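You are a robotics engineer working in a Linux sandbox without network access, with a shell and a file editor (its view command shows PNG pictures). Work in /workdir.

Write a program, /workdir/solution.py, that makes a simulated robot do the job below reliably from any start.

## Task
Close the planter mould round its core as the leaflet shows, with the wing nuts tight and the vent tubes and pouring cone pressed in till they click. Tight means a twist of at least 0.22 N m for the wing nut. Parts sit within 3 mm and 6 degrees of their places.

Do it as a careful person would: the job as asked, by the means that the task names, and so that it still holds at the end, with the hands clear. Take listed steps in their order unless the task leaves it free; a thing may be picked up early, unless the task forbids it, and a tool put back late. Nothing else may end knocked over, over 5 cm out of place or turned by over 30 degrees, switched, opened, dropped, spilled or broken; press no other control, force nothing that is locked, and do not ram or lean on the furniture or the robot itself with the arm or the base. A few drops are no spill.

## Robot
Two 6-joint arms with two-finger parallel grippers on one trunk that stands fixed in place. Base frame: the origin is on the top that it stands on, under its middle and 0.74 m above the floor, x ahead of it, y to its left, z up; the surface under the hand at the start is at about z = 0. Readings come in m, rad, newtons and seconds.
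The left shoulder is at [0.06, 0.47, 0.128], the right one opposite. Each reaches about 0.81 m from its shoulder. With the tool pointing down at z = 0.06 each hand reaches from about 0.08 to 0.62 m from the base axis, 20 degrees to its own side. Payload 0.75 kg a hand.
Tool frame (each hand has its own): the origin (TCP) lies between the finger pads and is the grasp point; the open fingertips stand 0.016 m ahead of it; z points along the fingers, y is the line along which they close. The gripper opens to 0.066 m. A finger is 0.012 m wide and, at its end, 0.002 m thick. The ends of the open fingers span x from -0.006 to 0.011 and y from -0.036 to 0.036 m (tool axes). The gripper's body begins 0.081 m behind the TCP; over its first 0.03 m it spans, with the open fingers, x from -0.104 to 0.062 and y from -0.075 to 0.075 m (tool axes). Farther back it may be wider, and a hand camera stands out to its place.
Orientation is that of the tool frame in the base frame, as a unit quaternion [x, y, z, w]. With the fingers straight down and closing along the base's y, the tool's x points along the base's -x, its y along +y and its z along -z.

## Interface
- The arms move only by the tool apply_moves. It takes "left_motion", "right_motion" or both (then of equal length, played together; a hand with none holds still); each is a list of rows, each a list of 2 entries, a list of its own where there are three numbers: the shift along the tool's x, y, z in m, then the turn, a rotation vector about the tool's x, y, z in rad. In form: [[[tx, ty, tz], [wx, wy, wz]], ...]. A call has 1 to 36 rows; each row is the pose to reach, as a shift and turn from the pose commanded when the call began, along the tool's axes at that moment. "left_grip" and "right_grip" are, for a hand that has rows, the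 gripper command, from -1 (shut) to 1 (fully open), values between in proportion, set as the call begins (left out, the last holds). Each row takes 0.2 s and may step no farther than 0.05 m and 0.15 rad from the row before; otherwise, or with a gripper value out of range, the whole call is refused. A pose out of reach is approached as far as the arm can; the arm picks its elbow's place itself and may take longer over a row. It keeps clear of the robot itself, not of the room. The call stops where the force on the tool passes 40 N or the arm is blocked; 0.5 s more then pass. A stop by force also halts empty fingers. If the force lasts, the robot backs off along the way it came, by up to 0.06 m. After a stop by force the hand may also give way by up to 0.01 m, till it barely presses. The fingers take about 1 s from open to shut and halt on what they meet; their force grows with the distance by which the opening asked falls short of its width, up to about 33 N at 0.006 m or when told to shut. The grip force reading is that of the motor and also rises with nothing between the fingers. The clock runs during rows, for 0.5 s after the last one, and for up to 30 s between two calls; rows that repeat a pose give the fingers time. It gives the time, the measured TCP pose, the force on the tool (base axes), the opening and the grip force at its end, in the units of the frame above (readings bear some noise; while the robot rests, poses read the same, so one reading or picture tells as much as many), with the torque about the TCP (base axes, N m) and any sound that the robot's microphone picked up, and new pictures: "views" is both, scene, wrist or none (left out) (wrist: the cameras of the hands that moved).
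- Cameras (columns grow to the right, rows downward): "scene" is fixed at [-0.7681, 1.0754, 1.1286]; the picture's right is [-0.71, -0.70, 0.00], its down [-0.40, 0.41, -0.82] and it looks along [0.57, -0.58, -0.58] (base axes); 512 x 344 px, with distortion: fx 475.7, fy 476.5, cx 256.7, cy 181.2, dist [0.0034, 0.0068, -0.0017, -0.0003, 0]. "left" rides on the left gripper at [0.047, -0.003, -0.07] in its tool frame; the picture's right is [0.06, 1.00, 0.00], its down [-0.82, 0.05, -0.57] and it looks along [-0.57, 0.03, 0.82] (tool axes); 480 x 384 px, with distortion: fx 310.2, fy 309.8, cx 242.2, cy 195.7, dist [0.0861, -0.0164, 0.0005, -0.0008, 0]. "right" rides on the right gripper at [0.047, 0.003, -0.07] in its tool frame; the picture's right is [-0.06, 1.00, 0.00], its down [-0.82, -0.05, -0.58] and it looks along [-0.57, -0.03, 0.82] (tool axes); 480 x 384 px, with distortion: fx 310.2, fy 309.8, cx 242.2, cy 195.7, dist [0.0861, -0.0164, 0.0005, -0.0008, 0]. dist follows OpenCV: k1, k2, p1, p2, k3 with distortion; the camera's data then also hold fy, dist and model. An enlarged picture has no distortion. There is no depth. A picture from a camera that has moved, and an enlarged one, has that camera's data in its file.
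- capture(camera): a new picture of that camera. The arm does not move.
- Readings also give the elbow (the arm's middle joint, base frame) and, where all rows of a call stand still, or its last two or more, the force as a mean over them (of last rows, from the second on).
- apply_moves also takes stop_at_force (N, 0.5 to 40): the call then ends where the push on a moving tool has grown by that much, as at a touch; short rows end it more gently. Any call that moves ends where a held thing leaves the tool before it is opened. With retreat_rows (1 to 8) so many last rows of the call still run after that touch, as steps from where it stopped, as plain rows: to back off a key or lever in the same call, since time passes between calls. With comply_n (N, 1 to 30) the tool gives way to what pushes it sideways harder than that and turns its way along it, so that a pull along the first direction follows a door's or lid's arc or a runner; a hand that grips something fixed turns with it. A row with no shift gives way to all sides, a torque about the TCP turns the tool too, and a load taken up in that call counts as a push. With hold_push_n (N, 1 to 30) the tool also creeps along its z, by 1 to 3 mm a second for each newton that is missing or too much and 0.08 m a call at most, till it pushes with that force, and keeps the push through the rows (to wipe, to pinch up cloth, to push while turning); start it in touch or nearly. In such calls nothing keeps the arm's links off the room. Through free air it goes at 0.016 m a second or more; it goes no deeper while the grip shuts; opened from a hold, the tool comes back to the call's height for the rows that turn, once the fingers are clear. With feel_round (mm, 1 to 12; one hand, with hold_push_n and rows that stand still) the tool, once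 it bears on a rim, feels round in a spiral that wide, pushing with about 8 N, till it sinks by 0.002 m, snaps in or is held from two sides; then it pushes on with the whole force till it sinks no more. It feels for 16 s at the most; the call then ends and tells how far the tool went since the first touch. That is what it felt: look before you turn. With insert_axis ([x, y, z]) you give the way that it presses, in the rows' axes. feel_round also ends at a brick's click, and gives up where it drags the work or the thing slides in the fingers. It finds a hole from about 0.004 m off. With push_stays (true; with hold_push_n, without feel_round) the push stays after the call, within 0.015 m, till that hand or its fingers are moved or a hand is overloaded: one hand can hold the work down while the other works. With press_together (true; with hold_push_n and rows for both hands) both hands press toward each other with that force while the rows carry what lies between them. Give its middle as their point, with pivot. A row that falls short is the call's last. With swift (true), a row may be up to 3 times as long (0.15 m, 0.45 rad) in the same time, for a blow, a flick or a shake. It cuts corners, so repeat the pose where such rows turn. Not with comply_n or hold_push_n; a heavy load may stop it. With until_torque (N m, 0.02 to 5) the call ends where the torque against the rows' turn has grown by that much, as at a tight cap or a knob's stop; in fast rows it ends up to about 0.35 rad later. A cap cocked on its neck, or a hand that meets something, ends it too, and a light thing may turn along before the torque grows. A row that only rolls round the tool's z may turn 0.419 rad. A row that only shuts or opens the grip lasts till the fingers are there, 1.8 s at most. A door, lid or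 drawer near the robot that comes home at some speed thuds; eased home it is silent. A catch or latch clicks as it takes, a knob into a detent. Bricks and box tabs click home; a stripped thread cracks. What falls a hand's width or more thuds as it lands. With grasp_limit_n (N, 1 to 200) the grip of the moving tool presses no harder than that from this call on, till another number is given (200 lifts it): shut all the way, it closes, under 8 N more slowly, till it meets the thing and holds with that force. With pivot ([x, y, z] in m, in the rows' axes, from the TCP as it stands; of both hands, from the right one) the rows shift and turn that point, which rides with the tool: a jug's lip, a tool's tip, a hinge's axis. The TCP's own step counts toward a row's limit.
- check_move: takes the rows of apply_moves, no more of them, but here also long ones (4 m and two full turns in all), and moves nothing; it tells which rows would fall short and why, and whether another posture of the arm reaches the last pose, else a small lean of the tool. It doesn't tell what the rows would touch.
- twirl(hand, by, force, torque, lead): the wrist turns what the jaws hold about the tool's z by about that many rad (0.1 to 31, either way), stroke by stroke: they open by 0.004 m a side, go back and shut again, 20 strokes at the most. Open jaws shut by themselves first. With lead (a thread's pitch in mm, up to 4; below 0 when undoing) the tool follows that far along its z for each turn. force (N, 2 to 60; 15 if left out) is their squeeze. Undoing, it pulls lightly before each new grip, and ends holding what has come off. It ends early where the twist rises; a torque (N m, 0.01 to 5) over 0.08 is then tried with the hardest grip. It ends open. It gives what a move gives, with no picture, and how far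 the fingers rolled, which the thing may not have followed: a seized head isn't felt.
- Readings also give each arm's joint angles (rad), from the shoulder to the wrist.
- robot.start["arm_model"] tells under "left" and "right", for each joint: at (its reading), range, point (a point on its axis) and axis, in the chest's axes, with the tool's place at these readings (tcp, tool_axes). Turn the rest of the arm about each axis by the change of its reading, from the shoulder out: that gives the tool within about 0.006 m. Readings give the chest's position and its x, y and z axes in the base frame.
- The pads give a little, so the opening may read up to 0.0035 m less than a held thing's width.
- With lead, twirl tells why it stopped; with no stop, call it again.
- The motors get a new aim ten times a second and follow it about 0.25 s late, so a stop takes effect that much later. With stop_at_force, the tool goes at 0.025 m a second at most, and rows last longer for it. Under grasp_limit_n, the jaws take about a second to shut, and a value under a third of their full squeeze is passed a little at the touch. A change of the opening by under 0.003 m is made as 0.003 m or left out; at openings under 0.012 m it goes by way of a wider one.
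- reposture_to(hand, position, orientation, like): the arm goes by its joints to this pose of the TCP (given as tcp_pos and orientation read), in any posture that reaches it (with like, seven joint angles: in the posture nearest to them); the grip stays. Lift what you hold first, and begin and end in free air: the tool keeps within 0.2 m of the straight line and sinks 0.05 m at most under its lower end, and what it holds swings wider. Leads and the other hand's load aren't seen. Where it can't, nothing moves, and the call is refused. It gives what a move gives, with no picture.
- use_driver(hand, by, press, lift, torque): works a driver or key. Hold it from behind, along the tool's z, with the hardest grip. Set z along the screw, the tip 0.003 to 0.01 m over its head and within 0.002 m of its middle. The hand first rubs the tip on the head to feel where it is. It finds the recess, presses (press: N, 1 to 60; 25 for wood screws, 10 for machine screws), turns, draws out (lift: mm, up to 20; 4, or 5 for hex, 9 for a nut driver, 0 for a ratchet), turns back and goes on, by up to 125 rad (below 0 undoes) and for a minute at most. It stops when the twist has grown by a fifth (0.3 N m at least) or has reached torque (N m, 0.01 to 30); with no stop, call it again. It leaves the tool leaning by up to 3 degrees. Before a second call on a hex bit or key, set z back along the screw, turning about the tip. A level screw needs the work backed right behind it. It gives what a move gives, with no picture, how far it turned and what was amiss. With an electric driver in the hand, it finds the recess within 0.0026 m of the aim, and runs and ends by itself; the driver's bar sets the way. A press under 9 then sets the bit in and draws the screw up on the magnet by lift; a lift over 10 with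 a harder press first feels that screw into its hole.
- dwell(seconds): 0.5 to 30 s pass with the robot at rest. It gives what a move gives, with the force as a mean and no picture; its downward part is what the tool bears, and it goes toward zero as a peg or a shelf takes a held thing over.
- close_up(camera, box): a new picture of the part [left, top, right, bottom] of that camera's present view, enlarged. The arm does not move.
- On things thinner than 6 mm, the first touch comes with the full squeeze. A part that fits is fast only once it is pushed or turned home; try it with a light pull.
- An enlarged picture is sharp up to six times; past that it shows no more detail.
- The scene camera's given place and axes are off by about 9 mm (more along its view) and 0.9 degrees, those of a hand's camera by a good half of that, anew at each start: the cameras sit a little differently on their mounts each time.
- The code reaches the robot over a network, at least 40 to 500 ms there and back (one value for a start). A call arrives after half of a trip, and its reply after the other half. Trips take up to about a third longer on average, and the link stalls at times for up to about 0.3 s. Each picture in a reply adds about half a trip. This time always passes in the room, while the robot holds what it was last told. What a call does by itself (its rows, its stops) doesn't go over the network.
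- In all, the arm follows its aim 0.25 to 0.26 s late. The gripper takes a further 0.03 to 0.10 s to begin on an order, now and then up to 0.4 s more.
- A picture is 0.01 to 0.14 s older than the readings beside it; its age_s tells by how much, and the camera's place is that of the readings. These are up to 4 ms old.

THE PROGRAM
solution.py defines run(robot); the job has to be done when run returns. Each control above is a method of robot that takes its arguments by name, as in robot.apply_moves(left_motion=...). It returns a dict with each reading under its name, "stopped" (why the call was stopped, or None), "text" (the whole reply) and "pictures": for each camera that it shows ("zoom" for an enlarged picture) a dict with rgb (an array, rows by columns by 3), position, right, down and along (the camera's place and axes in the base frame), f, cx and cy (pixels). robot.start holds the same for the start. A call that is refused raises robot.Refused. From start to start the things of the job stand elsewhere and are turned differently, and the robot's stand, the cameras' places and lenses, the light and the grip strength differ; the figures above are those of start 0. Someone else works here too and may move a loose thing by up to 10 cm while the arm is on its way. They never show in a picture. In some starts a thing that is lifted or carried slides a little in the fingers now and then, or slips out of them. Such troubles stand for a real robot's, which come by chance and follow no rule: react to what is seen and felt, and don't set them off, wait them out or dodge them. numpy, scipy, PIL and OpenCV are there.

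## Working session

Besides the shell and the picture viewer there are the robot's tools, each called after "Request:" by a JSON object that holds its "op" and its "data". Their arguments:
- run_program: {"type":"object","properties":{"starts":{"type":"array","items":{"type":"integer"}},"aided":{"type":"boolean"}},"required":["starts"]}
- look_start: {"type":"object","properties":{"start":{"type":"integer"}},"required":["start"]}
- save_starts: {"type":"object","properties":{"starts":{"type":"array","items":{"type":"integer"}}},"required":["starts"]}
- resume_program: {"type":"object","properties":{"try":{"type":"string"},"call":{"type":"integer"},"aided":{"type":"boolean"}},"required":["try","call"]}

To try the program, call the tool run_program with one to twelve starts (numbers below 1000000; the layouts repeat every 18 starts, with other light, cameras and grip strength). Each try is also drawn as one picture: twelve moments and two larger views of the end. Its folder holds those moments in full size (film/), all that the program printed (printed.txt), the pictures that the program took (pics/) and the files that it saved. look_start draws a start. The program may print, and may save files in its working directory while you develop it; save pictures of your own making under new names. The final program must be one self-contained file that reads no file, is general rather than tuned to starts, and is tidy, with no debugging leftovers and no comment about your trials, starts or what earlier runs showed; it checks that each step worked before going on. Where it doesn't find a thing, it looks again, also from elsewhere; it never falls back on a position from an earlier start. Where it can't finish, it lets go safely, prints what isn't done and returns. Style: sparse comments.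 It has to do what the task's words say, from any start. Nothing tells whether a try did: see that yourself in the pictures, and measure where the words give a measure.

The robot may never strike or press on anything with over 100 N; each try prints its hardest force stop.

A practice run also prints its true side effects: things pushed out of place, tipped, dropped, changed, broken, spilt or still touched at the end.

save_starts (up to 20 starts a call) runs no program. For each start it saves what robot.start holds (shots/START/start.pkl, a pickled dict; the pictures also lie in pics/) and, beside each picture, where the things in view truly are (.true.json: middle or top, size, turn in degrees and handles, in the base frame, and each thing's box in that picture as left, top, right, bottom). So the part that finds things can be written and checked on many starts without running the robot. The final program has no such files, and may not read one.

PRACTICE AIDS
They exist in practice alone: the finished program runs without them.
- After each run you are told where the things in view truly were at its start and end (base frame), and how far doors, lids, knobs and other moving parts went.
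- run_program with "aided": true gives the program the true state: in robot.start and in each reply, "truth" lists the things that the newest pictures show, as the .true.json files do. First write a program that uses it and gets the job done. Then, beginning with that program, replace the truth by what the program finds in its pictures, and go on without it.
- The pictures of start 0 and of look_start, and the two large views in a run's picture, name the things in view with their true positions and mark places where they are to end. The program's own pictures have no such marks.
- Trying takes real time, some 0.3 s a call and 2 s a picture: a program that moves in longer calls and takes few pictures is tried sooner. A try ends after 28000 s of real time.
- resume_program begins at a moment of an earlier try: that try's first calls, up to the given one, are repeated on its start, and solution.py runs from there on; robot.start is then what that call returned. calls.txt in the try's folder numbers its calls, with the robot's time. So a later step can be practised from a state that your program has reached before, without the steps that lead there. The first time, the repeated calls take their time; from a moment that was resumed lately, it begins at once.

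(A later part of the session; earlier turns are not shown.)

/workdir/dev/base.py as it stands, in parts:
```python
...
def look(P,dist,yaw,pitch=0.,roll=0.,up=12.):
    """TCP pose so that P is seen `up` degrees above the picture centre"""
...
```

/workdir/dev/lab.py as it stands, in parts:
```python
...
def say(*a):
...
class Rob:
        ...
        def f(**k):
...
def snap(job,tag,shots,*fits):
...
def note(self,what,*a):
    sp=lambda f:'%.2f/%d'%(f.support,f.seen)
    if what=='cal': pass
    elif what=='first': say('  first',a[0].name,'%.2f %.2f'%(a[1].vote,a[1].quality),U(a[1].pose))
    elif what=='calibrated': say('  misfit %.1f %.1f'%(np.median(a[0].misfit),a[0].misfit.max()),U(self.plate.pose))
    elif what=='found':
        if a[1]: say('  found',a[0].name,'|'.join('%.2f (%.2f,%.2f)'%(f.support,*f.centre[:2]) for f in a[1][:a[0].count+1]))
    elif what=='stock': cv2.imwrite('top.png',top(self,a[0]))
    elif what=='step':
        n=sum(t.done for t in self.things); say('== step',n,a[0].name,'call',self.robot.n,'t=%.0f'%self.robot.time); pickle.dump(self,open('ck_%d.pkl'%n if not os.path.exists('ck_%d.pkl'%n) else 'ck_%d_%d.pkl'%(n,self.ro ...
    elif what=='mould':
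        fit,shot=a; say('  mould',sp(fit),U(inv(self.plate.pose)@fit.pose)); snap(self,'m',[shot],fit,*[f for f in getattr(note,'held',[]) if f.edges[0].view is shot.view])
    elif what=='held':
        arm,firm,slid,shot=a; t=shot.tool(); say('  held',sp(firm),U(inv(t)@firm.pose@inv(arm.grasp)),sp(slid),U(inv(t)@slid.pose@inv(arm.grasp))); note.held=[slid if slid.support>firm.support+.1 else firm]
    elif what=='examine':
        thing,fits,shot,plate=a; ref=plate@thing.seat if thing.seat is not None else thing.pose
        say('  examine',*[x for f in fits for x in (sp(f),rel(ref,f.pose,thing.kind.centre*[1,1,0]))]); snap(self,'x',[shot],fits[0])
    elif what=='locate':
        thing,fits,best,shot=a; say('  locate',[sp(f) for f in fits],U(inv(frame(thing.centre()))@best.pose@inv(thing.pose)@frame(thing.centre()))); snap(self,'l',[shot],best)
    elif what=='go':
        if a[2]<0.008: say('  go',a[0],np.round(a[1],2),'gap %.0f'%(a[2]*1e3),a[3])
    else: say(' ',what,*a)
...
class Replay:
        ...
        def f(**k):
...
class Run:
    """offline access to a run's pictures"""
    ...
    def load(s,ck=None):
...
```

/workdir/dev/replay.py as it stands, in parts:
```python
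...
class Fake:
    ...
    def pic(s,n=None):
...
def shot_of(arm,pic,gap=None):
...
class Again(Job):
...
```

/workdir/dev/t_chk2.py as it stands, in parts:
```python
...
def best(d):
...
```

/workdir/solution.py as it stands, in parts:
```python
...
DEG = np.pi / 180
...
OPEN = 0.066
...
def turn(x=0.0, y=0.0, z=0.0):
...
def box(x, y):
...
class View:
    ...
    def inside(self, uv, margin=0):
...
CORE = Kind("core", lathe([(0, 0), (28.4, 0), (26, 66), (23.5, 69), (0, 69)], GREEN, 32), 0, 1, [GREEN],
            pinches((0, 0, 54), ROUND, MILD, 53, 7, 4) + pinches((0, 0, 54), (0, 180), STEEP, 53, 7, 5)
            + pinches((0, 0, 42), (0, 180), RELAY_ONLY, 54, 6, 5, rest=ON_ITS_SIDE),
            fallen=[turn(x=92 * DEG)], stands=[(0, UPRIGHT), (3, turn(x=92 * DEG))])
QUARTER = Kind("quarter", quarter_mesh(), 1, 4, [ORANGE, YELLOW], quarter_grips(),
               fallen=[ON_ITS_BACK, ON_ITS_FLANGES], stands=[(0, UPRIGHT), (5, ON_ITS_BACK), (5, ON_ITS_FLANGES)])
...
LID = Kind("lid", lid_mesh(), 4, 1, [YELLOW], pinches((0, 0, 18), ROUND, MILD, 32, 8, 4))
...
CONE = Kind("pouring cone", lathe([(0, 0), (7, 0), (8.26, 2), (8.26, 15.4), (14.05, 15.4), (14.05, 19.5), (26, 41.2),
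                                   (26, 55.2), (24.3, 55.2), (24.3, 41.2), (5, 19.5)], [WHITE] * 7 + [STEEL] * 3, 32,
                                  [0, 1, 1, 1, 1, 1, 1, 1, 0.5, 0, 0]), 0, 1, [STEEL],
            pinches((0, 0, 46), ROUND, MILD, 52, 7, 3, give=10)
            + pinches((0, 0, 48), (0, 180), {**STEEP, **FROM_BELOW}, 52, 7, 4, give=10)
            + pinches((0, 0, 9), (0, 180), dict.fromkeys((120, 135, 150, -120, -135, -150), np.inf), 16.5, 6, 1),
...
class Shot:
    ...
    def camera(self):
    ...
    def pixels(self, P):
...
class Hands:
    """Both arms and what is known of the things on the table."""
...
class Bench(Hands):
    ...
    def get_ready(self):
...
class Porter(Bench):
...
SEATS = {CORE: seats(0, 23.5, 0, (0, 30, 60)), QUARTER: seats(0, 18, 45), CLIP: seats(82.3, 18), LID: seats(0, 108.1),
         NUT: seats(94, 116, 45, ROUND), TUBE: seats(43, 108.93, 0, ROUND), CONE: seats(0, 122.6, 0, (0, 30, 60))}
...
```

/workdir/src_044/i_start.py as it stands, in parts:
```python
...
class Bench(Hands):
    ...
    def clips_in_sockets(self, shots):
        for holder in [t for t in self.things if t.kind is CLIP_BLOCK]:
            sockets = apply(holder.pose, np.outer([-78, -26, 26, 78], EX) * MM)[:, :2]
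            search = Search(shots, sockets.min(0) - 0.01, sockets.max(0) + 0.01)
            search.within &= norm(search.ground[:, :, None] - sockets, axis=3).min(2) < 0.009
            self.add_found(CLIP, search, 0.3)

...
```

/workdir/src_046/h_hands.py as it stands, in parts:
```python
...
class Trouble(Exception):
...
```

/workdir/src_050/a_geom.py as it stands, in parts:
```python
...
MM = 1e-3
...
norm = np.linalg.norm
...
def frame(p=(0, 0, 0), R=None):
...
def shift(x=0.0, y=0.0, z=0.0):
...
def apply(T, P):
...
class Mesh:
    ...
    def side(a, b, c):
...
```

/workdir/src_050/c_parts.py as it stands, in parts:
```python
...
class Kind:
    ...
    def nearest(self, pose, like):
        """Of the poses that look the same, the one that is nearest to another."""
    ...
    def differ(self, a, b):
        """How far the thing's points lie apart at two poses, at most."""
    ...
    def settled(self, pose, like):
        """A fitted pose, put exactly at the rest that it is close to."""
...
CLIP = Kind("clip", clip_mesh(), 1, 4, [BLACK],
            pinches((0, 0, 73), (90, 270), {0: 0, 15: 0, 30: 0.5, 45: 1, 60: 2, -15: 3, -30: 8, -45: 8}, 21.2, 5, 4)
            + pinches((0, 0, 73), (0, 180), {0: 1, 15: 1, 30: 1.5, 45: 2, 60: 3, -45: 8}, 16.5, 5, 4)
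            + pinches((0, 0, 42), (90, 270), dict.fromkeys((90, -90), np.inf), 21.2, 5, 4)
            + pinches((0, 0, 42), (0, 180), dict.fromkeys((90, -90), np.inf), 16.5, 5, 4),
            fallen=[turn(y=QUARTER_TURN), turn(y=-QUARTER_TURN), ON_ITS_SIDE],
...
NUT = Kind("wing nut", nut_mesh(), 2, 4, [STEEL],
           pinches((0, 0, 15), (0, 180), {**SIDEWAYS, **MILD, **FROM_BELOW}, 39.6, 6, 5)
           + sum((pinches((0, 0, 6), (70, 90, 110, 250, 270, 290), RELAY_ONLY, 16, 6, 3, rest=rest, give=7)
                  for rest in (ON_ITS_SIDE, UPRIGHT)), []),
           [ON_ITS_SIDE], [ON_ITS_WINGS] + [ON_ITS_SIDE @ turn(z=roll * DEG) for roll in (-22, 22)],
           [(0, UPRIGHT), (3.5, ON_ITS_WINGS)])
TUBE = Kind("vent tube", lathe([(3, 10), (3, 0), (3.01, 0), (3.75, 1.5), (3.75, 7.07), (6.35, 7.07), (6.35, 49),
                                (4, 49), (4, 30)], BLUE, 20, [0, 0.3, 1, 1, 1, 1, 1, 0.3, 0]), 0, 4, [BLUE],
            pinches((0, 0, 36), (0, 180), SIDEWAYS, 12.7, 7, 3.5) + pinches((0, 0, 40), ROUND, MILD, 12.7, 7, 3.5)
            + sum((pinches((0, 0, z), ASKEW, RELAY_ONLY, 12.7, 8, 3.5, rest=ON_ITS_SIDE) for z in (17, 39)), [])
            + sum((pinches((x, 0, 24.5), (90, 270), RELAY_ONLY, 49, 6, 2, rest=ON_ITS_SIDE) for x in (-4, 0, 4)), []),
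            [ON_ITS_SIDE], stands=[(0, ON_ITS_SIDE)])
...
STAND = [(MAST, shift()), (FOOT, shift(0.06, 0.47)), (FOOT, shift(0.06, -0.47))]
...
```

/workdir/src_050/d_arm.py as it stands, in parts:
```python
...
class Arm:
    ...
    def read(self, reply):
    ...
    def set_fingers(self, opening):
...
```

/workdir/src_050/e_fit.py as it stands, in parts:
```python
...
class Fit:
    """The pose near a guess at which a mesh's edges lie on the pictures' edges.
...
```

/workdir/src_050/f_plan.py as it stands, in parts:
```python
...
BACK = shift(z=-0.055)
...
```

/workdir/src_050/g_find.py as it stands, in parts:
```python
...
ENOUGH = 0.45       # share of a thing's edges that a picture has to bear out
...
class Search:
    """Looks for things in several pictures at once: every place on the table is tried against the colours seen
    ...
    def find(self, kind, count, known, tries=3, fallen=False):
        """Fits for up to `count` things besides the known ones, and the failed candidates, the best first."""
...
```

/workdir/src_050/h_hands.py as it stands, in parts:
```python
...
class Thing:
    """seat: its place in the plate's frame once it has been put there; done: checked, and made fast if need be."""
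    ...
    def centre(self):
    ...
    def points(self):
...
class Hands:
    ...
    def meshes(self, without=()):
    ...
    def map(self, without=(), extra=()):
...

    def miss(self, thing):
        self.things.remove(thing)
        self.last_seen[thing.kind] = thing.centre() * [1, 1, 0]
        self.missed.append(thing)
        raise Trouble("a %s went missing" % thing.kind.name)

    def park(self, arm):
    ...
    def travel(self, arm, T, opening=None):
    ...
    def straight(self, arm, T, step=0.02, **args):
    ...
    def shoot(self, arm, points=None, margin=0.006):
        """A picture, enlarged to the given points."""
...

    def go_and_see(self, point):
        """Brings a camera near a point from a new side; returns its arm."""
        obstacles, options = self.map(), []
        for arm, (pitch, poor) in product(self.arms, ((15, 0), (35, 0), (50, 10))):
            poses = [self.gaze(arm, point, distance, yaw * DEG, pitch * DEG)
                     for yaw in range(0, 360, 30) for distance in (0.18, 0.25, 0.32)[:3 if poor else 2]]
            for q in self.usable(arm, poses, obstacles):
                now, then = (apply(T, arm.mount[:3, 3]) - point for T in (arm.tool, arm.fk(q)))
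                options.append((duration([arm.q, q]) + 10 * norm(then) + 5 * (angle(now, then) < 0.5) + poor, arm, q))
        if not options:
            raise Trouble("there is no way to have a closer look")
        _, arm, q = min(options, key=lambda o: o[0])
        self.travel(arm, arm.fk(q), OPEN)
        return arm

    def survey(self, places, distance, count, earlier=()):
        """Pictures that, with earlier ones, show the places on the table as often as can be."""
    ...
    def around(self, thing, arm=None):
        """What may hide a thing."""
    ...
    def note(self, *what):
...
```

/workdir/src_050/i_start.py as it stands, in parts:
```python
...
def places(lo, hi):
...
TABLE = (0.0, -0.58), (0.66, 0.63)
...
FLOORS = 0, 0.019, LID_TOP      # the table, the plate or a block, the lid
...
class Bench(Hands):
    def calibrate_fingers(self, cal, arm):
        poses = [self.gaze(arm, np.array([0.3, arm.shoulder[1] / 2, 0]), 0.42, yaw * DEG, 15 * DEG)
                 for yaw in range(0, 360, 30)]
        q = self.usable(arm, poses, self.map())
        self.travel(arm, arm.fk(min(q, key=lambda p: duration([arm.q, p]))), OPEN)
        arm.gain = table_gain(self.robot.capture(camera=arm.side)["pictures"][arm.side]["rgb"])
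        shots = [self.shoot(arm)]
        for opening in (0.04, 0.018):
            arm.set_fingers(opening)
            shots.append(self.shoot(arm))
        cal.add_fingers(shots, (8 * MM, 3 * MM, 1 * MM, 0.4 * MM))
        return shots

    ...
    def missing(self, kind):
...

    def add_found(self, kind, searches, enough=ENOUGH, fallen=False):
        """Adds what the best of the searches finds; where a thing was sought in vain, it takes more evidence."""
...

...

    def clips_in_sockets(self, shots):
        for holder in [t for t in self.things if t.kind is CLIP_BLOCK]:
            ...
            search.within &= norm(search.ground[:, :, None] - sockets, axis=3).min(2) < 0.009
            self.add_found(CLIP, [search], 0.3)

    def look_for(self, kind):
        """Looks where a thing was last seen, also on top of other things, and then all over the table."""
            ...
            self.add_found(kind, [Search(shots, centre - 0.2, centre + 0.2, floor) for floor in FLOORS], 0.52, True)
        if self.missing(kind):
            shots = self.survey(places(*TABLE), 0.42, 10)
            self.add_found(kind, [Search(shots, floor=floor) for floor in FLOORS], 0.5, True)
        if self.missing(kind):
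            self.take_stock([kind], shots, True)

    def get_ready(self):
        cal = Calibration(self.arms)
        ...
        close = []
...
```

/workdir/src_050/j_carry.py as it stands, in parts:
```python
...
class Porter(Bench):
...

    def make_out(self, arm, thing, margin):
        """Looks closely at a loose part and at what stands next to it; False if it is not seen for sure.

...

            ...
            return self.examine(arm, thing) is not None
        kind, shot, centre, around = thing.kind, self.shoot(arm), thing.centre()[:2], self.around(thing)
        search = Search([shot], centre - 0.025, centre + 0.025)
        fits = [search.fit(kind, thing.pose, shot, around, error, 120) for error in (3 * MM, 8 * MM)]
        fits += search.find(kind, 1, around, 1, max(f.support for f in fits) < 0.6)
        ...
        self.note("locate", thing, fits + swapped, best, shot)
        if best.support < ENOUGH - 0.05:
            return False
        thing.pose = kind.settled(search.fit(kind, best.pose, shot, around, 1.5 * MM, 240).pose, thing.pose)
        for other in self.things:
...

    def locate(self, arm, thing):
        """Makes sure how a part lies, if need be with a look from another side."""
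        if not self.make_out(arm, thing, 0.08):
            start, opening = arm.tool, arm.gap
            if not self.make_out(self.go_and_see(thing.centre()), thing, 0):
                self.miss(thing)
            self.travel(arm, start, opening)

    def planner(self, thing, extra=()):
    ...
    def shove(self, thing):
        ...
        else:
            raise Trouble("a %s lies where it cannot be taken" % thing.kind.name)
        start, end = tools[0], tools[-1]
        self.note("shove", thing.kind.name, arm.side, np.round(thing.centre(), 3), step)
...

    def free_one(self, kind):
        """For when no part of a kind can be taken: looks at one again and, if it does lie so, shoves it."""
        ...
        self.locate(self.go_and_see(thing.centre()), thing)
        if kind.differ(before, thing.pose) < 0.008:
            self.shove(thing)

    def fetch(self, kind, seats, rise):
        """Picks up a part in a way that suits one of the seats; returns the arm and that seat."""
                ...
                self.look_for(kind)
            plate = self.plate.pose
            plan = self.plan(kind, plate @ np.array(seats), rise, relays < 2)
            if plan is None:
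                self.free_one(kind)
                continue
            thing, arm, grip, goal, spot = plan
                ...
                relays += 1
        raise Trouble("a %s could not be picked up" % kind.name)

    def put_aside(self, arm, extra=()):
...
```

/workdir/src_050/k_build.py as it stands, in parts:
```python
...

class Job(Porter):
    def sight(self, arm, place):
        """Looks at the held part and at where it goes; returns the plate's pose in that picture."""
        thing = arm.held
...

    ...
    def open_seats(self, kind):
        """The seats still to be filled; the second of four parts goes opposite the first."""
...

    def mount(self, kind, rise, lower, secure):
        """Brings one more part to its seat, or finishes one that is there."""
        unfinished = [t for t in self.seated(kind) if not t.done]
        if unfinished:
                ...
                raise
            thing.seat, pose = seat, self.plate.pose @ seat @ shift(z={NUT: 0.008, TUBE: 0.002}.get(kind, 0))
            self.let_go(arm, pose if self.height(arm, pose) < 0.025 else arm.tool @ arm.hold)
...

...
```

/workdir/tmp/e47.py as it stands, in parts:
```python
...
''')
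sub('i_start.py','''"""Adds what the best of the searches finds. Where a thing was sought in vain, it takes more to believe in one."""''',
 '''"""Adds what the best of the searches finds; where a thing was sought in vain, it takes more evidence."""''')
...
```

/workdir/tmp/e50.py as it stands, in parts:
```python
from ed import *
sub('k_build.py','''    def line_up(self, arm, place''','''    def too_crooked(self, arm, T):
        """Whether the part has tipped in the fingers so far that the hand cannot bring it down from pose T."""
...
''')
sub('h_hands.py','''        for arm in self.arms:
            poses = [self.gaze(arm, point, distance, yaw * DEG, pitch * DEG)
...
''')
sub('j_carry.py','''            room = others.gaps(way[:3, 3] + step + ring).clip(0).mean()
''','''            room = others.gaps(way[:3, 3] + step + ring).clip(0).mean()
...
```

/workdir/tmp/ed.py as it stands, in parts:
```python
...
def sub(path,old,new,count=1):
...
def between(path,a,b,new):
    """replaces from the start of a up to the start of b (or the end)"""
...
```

View /workdir/tmp/ph.png

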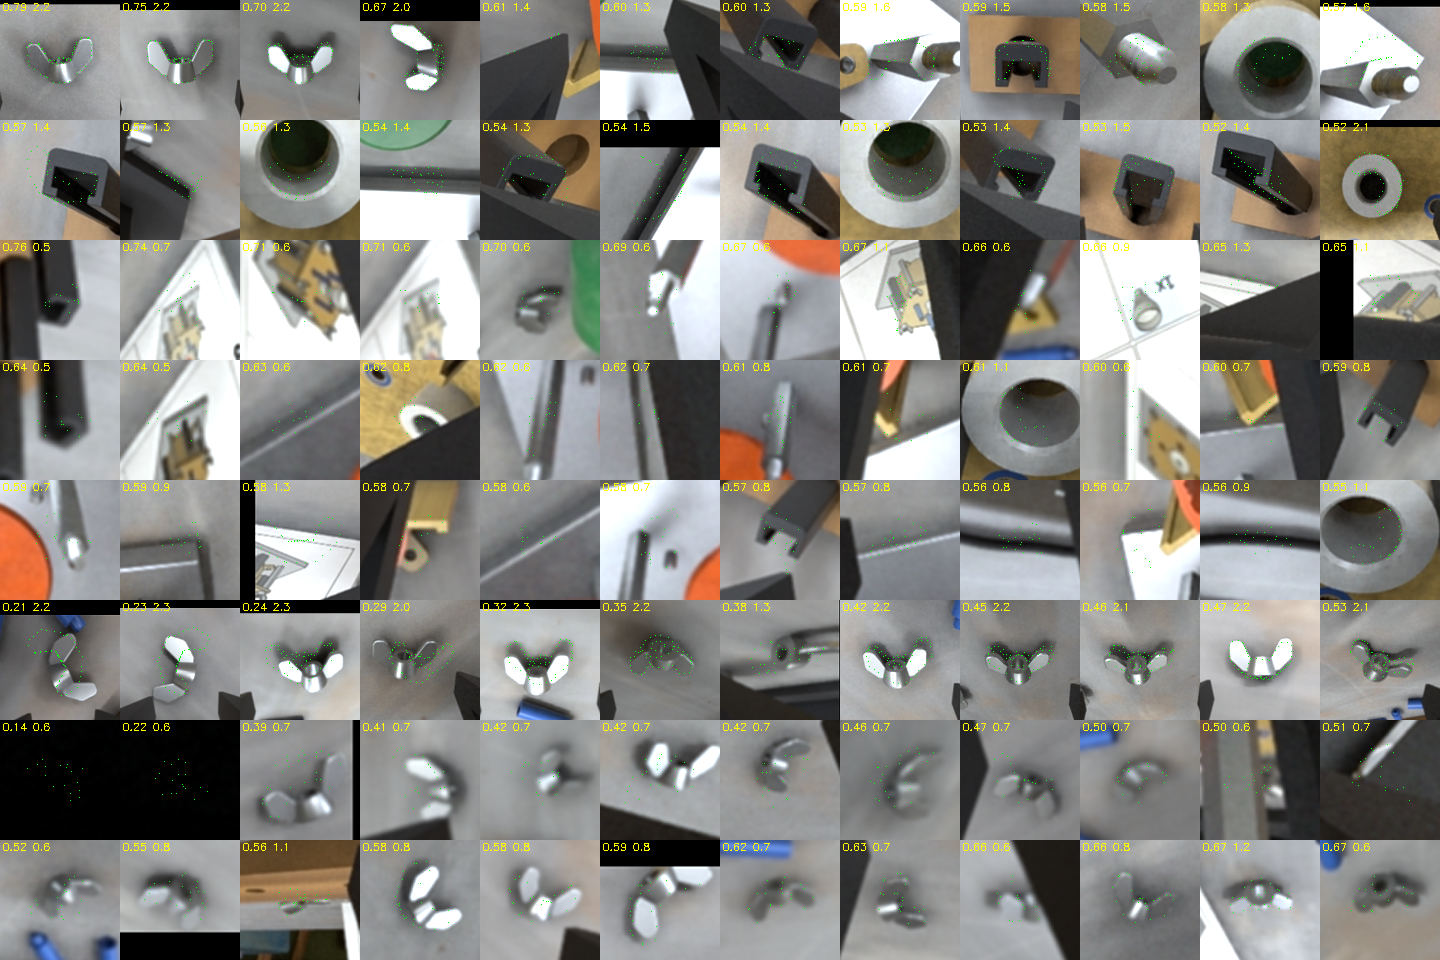

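```bash
cd /workdir/tmp && cat > e51.py <<'EOF'
from ed import *
# --- hands
sub('h_hands.py','''    def miss(self, thing):
        self.things.remove(thing)
        self.last_seen[thing.kind] = thing.centre() * [1, 1, 0]
        self.missed.append(thing)
        raise Trouble("a %s went missing" % thing.kind.name)
''','''    def miss(self, thing, how="went missing"):
        """Forgets where a thing is, so that it will be looked for anew."""
        self.things.remove(thing)
        self.last_seen.setdefault(thing.kind, thing.pose)
        self.missed.append(thing)
        raise Trouble("a %s %s" % (thing.kind.name, how))
''')
sub('h_hands.py','''    def go_and_see(self, point):
        """Brings a camera near a point from a new side; returns its arm."""
        obstacles, options = self.map(), []
''','''    def go_and_see(self, thing):
        """Brings a camera near a thing from a new side; returns its arm."""
        point, obstacles, options = thing.centre(), self.map(), []
''')
sub('h_hands.py','''            raise Trouble("there is no way to have a closer look")
''','''            self.miss(thing, "lies where it cannot be looked at")
''')
# --- start
between('i_start.py','    def add_found(','    def clips_in_sockets','''    def known(self):
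        return self.meshes() + STAND + self.leaflet

    def add_found(self, kind, search, enough, fallen=False):
        count = self.missing(kind)
        fits = search.find(kind, count, self.known(), 4, fallen) if count else []
        self.note("found", kind, fits)
        self.things += [Thing(kind, kind.settled(fit.pose, fit.pose)) for fit in fits[:count] if fit.support > enough]

    def take_stock(self, kinds, shots):
        """Finds all things of these kinds, and takes more pictures for as long as some are missing."""
        for attempt in range(3):
            if attempt:
                shots += self.survey(places(*TABLE), 0.38, 4, shots)
            search = Search(shots)
            for kind in kinds:
                if kind is CLIP:
                    self.clips_in_sockets(shots)
                self.add_found(kind, search, ENOUGH - 0.05 * attempt, attempt > 0)
            if not any(self.missing(kind) for kind in kinds):
                break

''')
sub('i_start.py','self.add_found(CLIP, [search], 0.3)','self.add_found(CLIP, search, 0.3)')
between('i_start.py','    def look_for(','    def get_ready','''    def candidates(self, kind, shots, *bounds):
        """Poses for a missing thing, also on top of others. Places where it was sought in vain come late."""
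        def promise(fit):
            return fit.support - 0.06 * sum(t.kind is kind and norm(t.centre() - fit.centre) < 0.02 for t in self.missed)

        count = self.missing(kind) + 2
        fits = [fit for floor in FLOORS
                for fit in Search(shots, *bounds, floor=floor).find(kind, count, self.known(), 3, True)[:count]]
        fits = sorted((fit for fit in fits if fit.support > ENOUGH - 0.05), key=promise, reverse=True)
        self.note("candidates", kind, fits)
        return [kind.settled(fit.pose, fit.pose) for fit in fits]

''')
# --- carry
sub('j_carry.py','''        kind, shot, centre, around = thing.kind, self.shoot(arm), thing.centre()[:2], self.around(thing)
        search = Search([shot], centre - 0.025, centre + 0.025)
''','''        kind, centre, around = thing.kind, thing.centre()[:2], self.around(thing)
        shot = self.shoot(arm, thing.points(), 0.075)
        search = Search([shot], centre - 0.025, centre + 0.025)
''')
sub('j_carry.py','''        if best.support < ENOUGH - 0.05:
            return False
''','''        if best.support < ENOUGH - 0.05 or kind is NUT and not self.is_nut(arm, best, around):
            return False
''')
sub('j_carry.py','''    def make_out(self, arm, thing, margin):''','''    def is_nut(self, arm, fit, around):
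        """Any cluster of edges can pass for a wing nut, but not in a much enlarged picture."""
        if fit.support < 0.68:
            shot = self.shoot(arm, apply(fit.pose, NUT.points), 0.02)
            fit = Fit(NUT.mesh, fit.pose, [shot], frame(apply(fit.pose, NUT.centre)), (3, 3, 3, 8, 8, 8), 3 * MM, around)
            self.note("zoom", fit, shot)
        return fit.support > 0.4

    def make_out(self, arm, thing, margin):''')
sub('j_carry.py','''    def locate(self, arm, thing):
        """Makes sure how a part lies, if need be with a look from another side."""
        if not self.make_out(arm, thing, 0.08):
            start, opening = arm.tool, arm.gap
            if not self.make_out(self.go_and_see(thing.centre()), thing, 0):
                self.miss(thing)
            self.travel(arm, start, opening)
''','''    def confirm(self, thing):
        if not self.make_out(self.go_and_see(thing), thing, 0):
            self.miss(thing)

    def locate(self, arm, thing):
        """Makes sure how a part lies, if need be with a look from another side."""
        if not self.make_out(arm, thing, 0.08):
            start, opening = arm.tool, arm.gap
            self.confirm(thing)
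            self.travel(arm, start, opening)
''')
sub('j_carry.py','self.go_and_see(thing.centre())','self.go_and_see(thing)',2)
sub('j_carry.py','''            raise Trouble("a %s lies where it cannot be taken" % thing.kind.name)
''','''            self.miss(thing, "lies where it cannot be taken")
''')
sub('j_carry.py','''            if self.missing(kind):
                self.look_for(kind)
            plate = self.plate.pose
''','''            plate = self.plate.pose
''')
sub('j_carry.py','''        if kind.differ(before, thing.pose) < 0.008:
            self.shove(thing)
''','''        if kind.differ(before, thing.pose) < 0.008:
            self.shove(thing)
        return thing
''')
sub('j_carry.py','''                self.free_one(kind)
''','''                thing = self.free_one(kind)
''')
sub('j_carry.py','''        raise Trouble("a %s could not be picked up" % kind.name)
''','''        self.miss(thing, "could not be picked up")
''')
# --- build
sub('k_build.py','self.go_and_see(thing.centre())','self.go_and_see(thing)',2)
sub('k_build.py','''

class Job(Porter):''','''UNFASTENED = {NUT: 0.008, TUBE: 0.002}      # how high a part stands over its seat at first


class Job(Porter):''')
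sub('k_build.py','''shift(z={NUT: 0.008, TUBE: 0.002}.get(kind, 0))''','''shift(z=UNFASTENED.get(kind, 0))''')
sub('k_build.py','''        arm.set_fingers(opening)
        self.straight(arm, arm.tool @ BACK)
        thing.pose = self.plate.pose @ thing.seat
''','''        arm.set_fingers(opening if pinch else 0)      # spread fingers would take the cone along
        self.straight(arm, arm.tool @ BACK)
        thing.pose = self.plate.pose @ thing.seat
''')
sub('k_build.py','''    def mount(self, kind, rise, lower, secure):
        """Brings one more part to its seat, or finishes one that is there."""
''','''    def nearest_seat(self, kind, pose):
        return min(self.open_seats(kind), key=lambda seat: kind.differ(self.plate.pose @ seat, pose))

    def hints(self, kind):
        """Poses for a missing part: on the seat over which it was lost, near that place, anywhere on the table."""
        if kind in self.last_seen:
            seat = self.plate.pose @ self.nearest_seat(kind, self.last_seen[kind])
            last = apply(self.last_seen[kind], kind.centre)[:2]
            if norm(apply(seat, kind.centre)[:2] - last) < 0.015:
                yield seat @ shift(z=UNFASTENED.get(kind, 0))
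            shots = self.survey(places(last - 0.13, last + 0.13), 0.32, 3)
            yield from self.candidates(kind, shots, last - 0.2, last + 0.2)
        shots = []
        for distance in (0.42, 0.33):
            shots += self.survey(places(*TABLE), distance, 10, shots)
            yield from self.candidates(kind, shots)

    def look_for(self, kind):
        """Follows up each hint with a close look. A part that turns up on a seat stays there."""
        for pose in self.hints(kind):
            thing, others = Thing(kind, pose), [t for t in self.things if t.kind is kind]
            self.things.append(thing)
            try:
                self.confirm(thing)
                if any(norm(other.centre() - thing.centre()) < 0.012 for other in others):
                    self.miss(thing)
            except Trouble:
                if thing in self.things:
                    raise
                continue
            seat = self.nearest_seat(kind, thing.pose)
            if kind.differ(self.plate.pose @ seat, thing.pose) < 0.015:
                thing.seat, thing.pose = seat, kind.nearest(thing.pose, self.plate.pose @ seat)
            if not self.missing(kind):
                self.last_seen.pop(kind, None)
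                return

    def mount(self, kind, rise, lower, secure):
        """Brings one more part to its seat, or finishes one that is there."""
        if self.missing(kind):
            self.look_for(kind)
''')
EOF
python e51.py && cd ../dev && python - <<'EOF'
import re
s=open('lab.py').read()
s=s.replace("""    elif what=='stock':""","""    elif what=='candidates': say('  candidates',a[0].name,'|'.join('%.2f (%.3f,%.3f,%.3f)'%(f.support,*f.centre) for f in a[1]))
    elif what=='zoom': say('  zoom',sp(a[0])); snap(self,'z',[a[1]],a[0])
    elif what=='stock':""",1)
open('lab.py','w').write(s)
EOF
cat full.py part.py; grep -n "go_and_see" ../src/*.py
```

```text
import sys; sys.path.insert(0,'/workdir/dev')
from lab import *
@guarded
def run(robot,box):
    job=Job(Rob(robot)); box.append(job)
    try:
        job.get_ready(); job.build()
    except Trouble as t: say('GAVE UP',t)
    job.finish(); say('LEFT',[(k.name,job.undone(k)) for k in SEATS if job.undone(k)])
import sys; sys.path.insert(0,'/workdir/dev')
from lab import *
PASSES=[(LID,TUBE,CONE),(NUT,)]
@guarded
def run(robot,box):
    job=Job(Rob(robot)); box.append(job); undone=Job.undone
    job.get_ready()
    for kinds in PASSES:
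        Job.undone=lambda self,k: undone(self,k) if k in kinds else 0
        try: job.build()
        except Trouble as t: say('GAVE UP',t)
    Job.undone=undone
    job.finish(); say('LEFT',[(k.name,job.undone(k)) for k in SEATS if job.undone(k)])
../src/h_hands.py:123:    def go_and_see(self, thing):
../src/j_carry.py:116:        if not self.make_out(self.go_and_see(thing), thing, 0):
../src/j_carry.py:258:        self.locate(self.go_and_see(thing), thing)
../src/j_carry.py:267:        self.locate(self.go_and_see(thing), thing)
../src/k_build.py:179:            plate = self.examine(self.go_and_see(thing), thing)
../src/k_build.py:343:            arm = self.go_and_see(thing)
```

```bash
cd /workdir/dev && cat > t_zoom.py <<'EOF'
import sys; sys.path.insert(0,'/workdir/dev')
from lab import *
def is_nut(self,arm,fit,around):
    out=[]
    for m in (0.012,0.025):
        shot=self.shoot(arm,apply(fit.pose,NUT.points),m)
        f=Fit(NUT.mesh,fit.pose,[shot],frame(apply(fit.pose,NUT.centre)),(3,3,3,8,8,8),3*MM,around); out.append('%.2f/%d'%(f.support,f.seen)); snap(self,'z',[shot],f)
    c=apply(fit.pose,NUT.centre); d=min([norm(np.array(t['centre'])-c) for t in TRUE],default=1)
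    say('ZOOM','real' if d<0.025 else 'false',np.round(c,3),'%.2f'%fit.support,*out); return True
Porter.is_nut=is_nut
TRUE=[]
@guarded
def run(robot,box):
    job=Job(Rob(robot)); box.append(job); keep=[]
    note=Hands.note
    Hands.note=lambda s,w,*a:(keep.append(a[0]) if w=='stock' else None,note(s,w,*a))
    job.get_ready(); TRUE.extend(t for L in job.robot.truths for t in L if 'wing' in t['name'])
    for t in [t for t in job.things if t.kind is NUT]:
        for _ in range(2):
            try: job.confirm(t)
            except Trouble as e: say('REJECTED',np.round(t.centre(),3),e); break
    cone=[t for t in job.things if t.kind is CONE]
    for c in cone: c.pose=shift(0.012,0.008)@c.pose
    job.missing=lambda k:5
    for pose in job.candidates(NUT,keep[0])[:12]:
        t=Thing(NUT,pose); job.things.append(t)
        try: job.confirm(t); say('PASSED',np.round(t.centre(),3)); job.things.remove(t)
        except Trouble as e: say('REJECTED',np.round(t.centre(),3),e)
EOF
cat > t_off.py <<'EOF'
from replay import *
import replay, __main__
__main__.Again=Again; __main__.Fake=Fake
Again.note=lambda s,w,*a: print(w,'|'.join('%.2f v%.2f (%.3f,%.3f,%.3f)'%(f.support,f.vote,*f.centre) for f in a[1])) if w=='candidates' else None
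def closed(job,n):
    for kind in (CORE,QUARTER,CLIP,LID,NUT):
        for t in [t for t in job.things if t.kind is kind][:n if kind is NUT else 4]:
            t.seat=job.open_seats(kind)[0]; t.pose=job.plate.pose@t.seat
job=pickle.load(open('/workdir/tmp/job_050_start116.pkl','rb'))
lost=min((t for t in job.things if t.kind is NUT),key=lambda t:norm(t.centre()[:2]-[.51,-.29])); job.things.remove(lost); closed(job,3)
shots=[shot_of(job.arms[1],job.robot.pic(n),OPEN) for n in (555,557,559)]
t=time.time(); job.candidates(NUT,shots,lost.centre()[:2]-0.2,lost.centre()[:2]+0.2); print(time.time()-t)
# empty studs
for name in ('046_start55','046_start57','046_start61','046_start65','046_start69'):
    R=Run(name,10); job=R.job; n=max(k for k in R.pics if k<=job.robot['n']); shot=R.shot(n); out=[]
    for seat in SEATS[NUT][::18]:
        guess=job.plate.pose@seat@shift(z=0.008); around=job.meshes()
        if shot.view.inside(shot.pixels(guess[:3,3]),30):
            fs=[Fit(NUT.mesh,guess@turn(z=y*DEG),[shot],guess,(1,1,4,2,2,20),4*MM,around) for y in range(0,180,20)]
            f=max(fs,key=lambda f:f.support); out.append('%.2f/%d@%.1f'%(f.support,f.seen,shot.view.f/norm(guess[:3,3]-shot.camera()[:3,3])/1e3))
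    print(name,out)
EOF
export OMP_NUM_THREADS=1 OPENBLAS_NUM_THREADS=1; (timeout 300 python t_off.py > ../tmp/off.txt 2>&1 &) ; cp t_zoom.py ../solution.py; grep -h -A12 "^== step 1[0-3] wing" ../runs/046_*/o.txt >/dev/null; awk '/^== step/{p=($4=="wing")} p&&/examine/{split($2,a,"/"); print a[1]}' ../runs/04[4-6]_*/o.txt | sort -n | awk '{v[NR]=$1} END{print NR, v[1],v[2],v[3],v[4],v[5],v[6],v[8],v[int(NR*.1)],v[int(NR*.5)]}'
```

```text
196 0.16 0.25 0.49 0.49 0.49 0.52 0.53 0.55 0.61
```

Request:
{"op": "run_program", "data": {"starts": [116,120,113], "aided": true}}

```text
start 116: the program ran to its end; ended at 287 s after 139 calls; force stops 0; side effects: none; picture: runs/052_start116/film.png
truly, at the start (base frame, m): mould plate middle [0.31, 0.008, 0.063], turned -90.0 degrees; mould core middle [0.473, -0.024, 0.035], turned -24.0 degrees; mould quarter middle [0.216, 0.222, 0.045], turned -84.0 degrees; flange clip middle [0.236, 0.385, 0.047], turned 93.0 degrees; mould quarter middle [0.491, 0.307, 0.045], turned 84.0 degrees; flange clip middle [0.288, 0.388, 0.047], turned 93.0 degrees; mould quarter middle [0.419, 0.199, 0.045], turned 134.0 degrees; flange clip middle [0.34, 0.391, 0.047], turned 93.0 degrees; mould quarter middle [0.288, 0.495, 0.045], turned 44.0 degrees; flange clip middle [0.392, 0.394, 0.047], turned 93.0 degrees; mould lid middle [0.093, -0.161, 0.015], turned 74.0 degrees; wing nut middle [0.071, -0.298, 0.009], turned 173.0 degrees; vent tube middle [0.159, 0.0, 0.007], turned 106.0 degrees; wing nut middle [0.581, -0.366, 0.009], turned 162.0 degrees; vent tube middle [0.432, -0.452, 0.007], turned 150.0 degrees; wing nut middle [0.512, -0.292, 0.009], turned 119.0 degrees
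truly, at the end (base frame, m): mould plate middle [0.31, 0.008, 0.063], turned -90.0 degrees; mould core middle [0.473, -0.024, 0.035], turned -24.0 degrees; mould quarter middle [0.216, 0.222, 0.045], turned -84.0 degrees; flange clip middle [0.236, 0.385, 0.047], turned 93.0 degrees; mould quarter middle [0.491, 0.307, 0.045], turned 84.0 degrees; flange clip middle [0.288, 0.388, 0.047], turned 93.0 degrees; mould quarter middle [0.419, 0.199, 0.045], turned 134.0 degrees; flange clip middle [0.34, 0.391, 0.047], turned 93.0 degrees; mould quarter middle [0.288, 0.495, 0.045], turned 44.0 degrees; flange clip middle [0.392, 0.394, 0.047], turned 93.0 degrees; mould lid middle [0.093, -0.161, 0.015], turned 74.0 degrees; wing nut middle [0.071, -0.298, 0.009], turned 173.0 degrees; vent tube middle [0.159, 0.0, 0.007], turned 106.0 degrees; wing nut middle [0.581, -0.366, 0.009], turned 162.0 degrees; vent tube middle [0.432, -0.452, 0.007], turned 150.0 degrees; wing nut middle [0.512, -0.292, 0.009], turned 119.0 degrees

start 120: the program ran to its end; ended at 277 s after 135 calls; force stops 0; side effects: none; picture: runs/052_start120/film.png
truly, at the start (base frame, m): mould plate middle [0.237, 0.136, 0.063], turned -52.0 degrees; mould core middle [0.5, 0.087, 0.035], turned 88.0 degrees; mould quarter middle [0.369, 0.572, 0.045], turned 74.0 degrees; flange clip middle [0.252, 0.443, 0.047], turned 90.0 degrees; mould quarter middle [0.376, 0.355, 0.045], turned 55.0 degrees; flange clip middle [0.304, 0.443, 0.047], turned 90.0 degrees; mould quarter middle [0.447, 0.217, 0.045], turned 163.0 degrees; flange clip middle [0.356, 0.443, 0.047], turned 90.0 degrees; mould quarter middle [0.492, 0.428, 0.045], turned -15.0 degrees; flange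 clip middle [0.408, 0.443, 0.047], turned 90.0 degrees; mould lid middle [0.281, -0.194, 0.015], turned -80.0 degrees; wing nut middle [0.054, -0.146, 0.009], turned -72.0 degrees; vent tube middle [0.486, -0.196, 0.007], turned -28.0 degrees; wing nut middle [0.132, -0.245, 0.009], turned 26.0 degrees; wing nut middle [0.459, -0.024, 0.009], turned 119.0 degrees; vent tube middle [0.216, -0.376, 0.007], turned 156.0 degrees
truly, at the end (base frame, m): mould plate middle [0.237, 0.136, 0.063], turned -52.0 degrees; mould core middle [0.5, 0.087, 0.035], turned 88.0 degrees; mould quarter middle [0.369, 0.572, 0.045], turned 74.0 degrees; flange clip middle [0.252, 0.443, 0.047], turned 90.0 degrees; mould quarter middle [0.376, 0.355, 0.045], turned 55.0 degrees; flange clip middle [0.304, 0.443, 0.047], turned 90.0 degrees; mould quarter middle [0.447, 0.217, 0.045], turned 163.0 degrees; flange clip middle [0.356, 0.443, 0.047], turned 90.0 degrees; mould quarter middle [0.492, 0.428, 0.045], turned -15.0 degrees; flange clip middle [0.408, 0.443, 0.047], turned 90.0 degrees; mould lid middle [0.281, -0.194, 0.015], turned -80.0 degrees; wing nut middle [0.054, -0.146, 0.009], turned -72.0 degrees; vent tube middle [0.486, -0.196, 0.007], turned -28.0 degrees; wing nut middle [0.132, -0.245, 0.009], turned 26.0 degrees; vent tube middle [0.349, -0.449, 0.007], turned 71.0 degrees; wing nut middle [0.459, -0.024, 0.009], turned 119.0 degrees

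start 113: the program ran to its end; ended at 259 s after 132 calls; force stops 0; side effects: none; picture: runs/052_start113/film.png
truly, at the start (base frame, m): mould plate middle [0.253, 0.092, 0.063], turned 86.0 degrees; mould core middle [0.485, 0.042, 0.035], turned 180.0 degrees; mould quarter middle [0.054, 0.166, 0.045], turned -43.0 degrees; mould quarter middle [0.171, 0.293, 0.045], turned 14.0 degrees; flange clip middle [0.272, 0.478, 0.047], turned 72.0 degrees; mould quarter middle [0.358, 0.291, 0.045], turned -173.0 degrees; flange clip middle [0.322, 0.462, 0.047], turned 72.0 degrees; mould quarter middle [0.451, 0.276, 0.045], turned -151.0 degrees; flange clip middle [0.371, 0.446, 0.047], turned 72.0 degrees; mould lid middle [0.137, -0.138, 0.015], turned -9.0 degrees; wing nut middle [0.196, -0.449, 0.009], turned -44.0 degrees; vent tube middle [0.457, -0.377, 0.007], turned -109.0 degrees; wing nut middle [0.07, -0.342, 0.009], turned 80.0 degrees; vent tube middle [0.493, -0.02, 0.007], turned -32.0 degrees; wing nut middle [0.601, -0.271, 0.009], turned 122.0 degrees; vent tube middle [0.494, -0.206, 0.007], turned -91.0 degrees
truly, at the end (base frame, m): mould plate middle [0.253, 0.092, 0.063], turned 86.0 degrees; mould core middle [0.485, 0.042, 0.035], turned 180.0 degrees; mould quarter middle [0.054, 0.166, 0.045], turned -43.0 degrees; flange clip middle [0.223, 0.494, 0.047], turned 72.0 degrees; mould quarter middle [0.171, 0.293, 0.045], turned 14.0 degrees; flange clip middle [0.272, 0.478, 0.047], turned 72.0 degrees; mould quarter middle [0.358, 0.291, 0.045], turned -173.0 degrees; flange clip middle [0.322, 0.462, 0.047], turned 72.0 degrees; mould quarter middle [0.451, 0.276, 0.045], turned -151.0 degrees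; flange clip middle [0.371, 0.446, 0.047], turned 72.0 degrees; mould lid middle [0.137, -0.138, 0.015], turned -9.0 degrees; wing nut middle [0.196, -0.449, 0.009], turned -44.0 degrees; vent tube middle [0.457, -0.377, 0.007], turned -109.0 degrees; wing nut middle [0.07, -0.342, 0.009], turned 80.0 degrees; vent tube middle [0.493, -0.02, 0.007], turned -32.0 degrees; wing nut middle [0.601, -0.271, 0.009], turned 122.0 degrees
```

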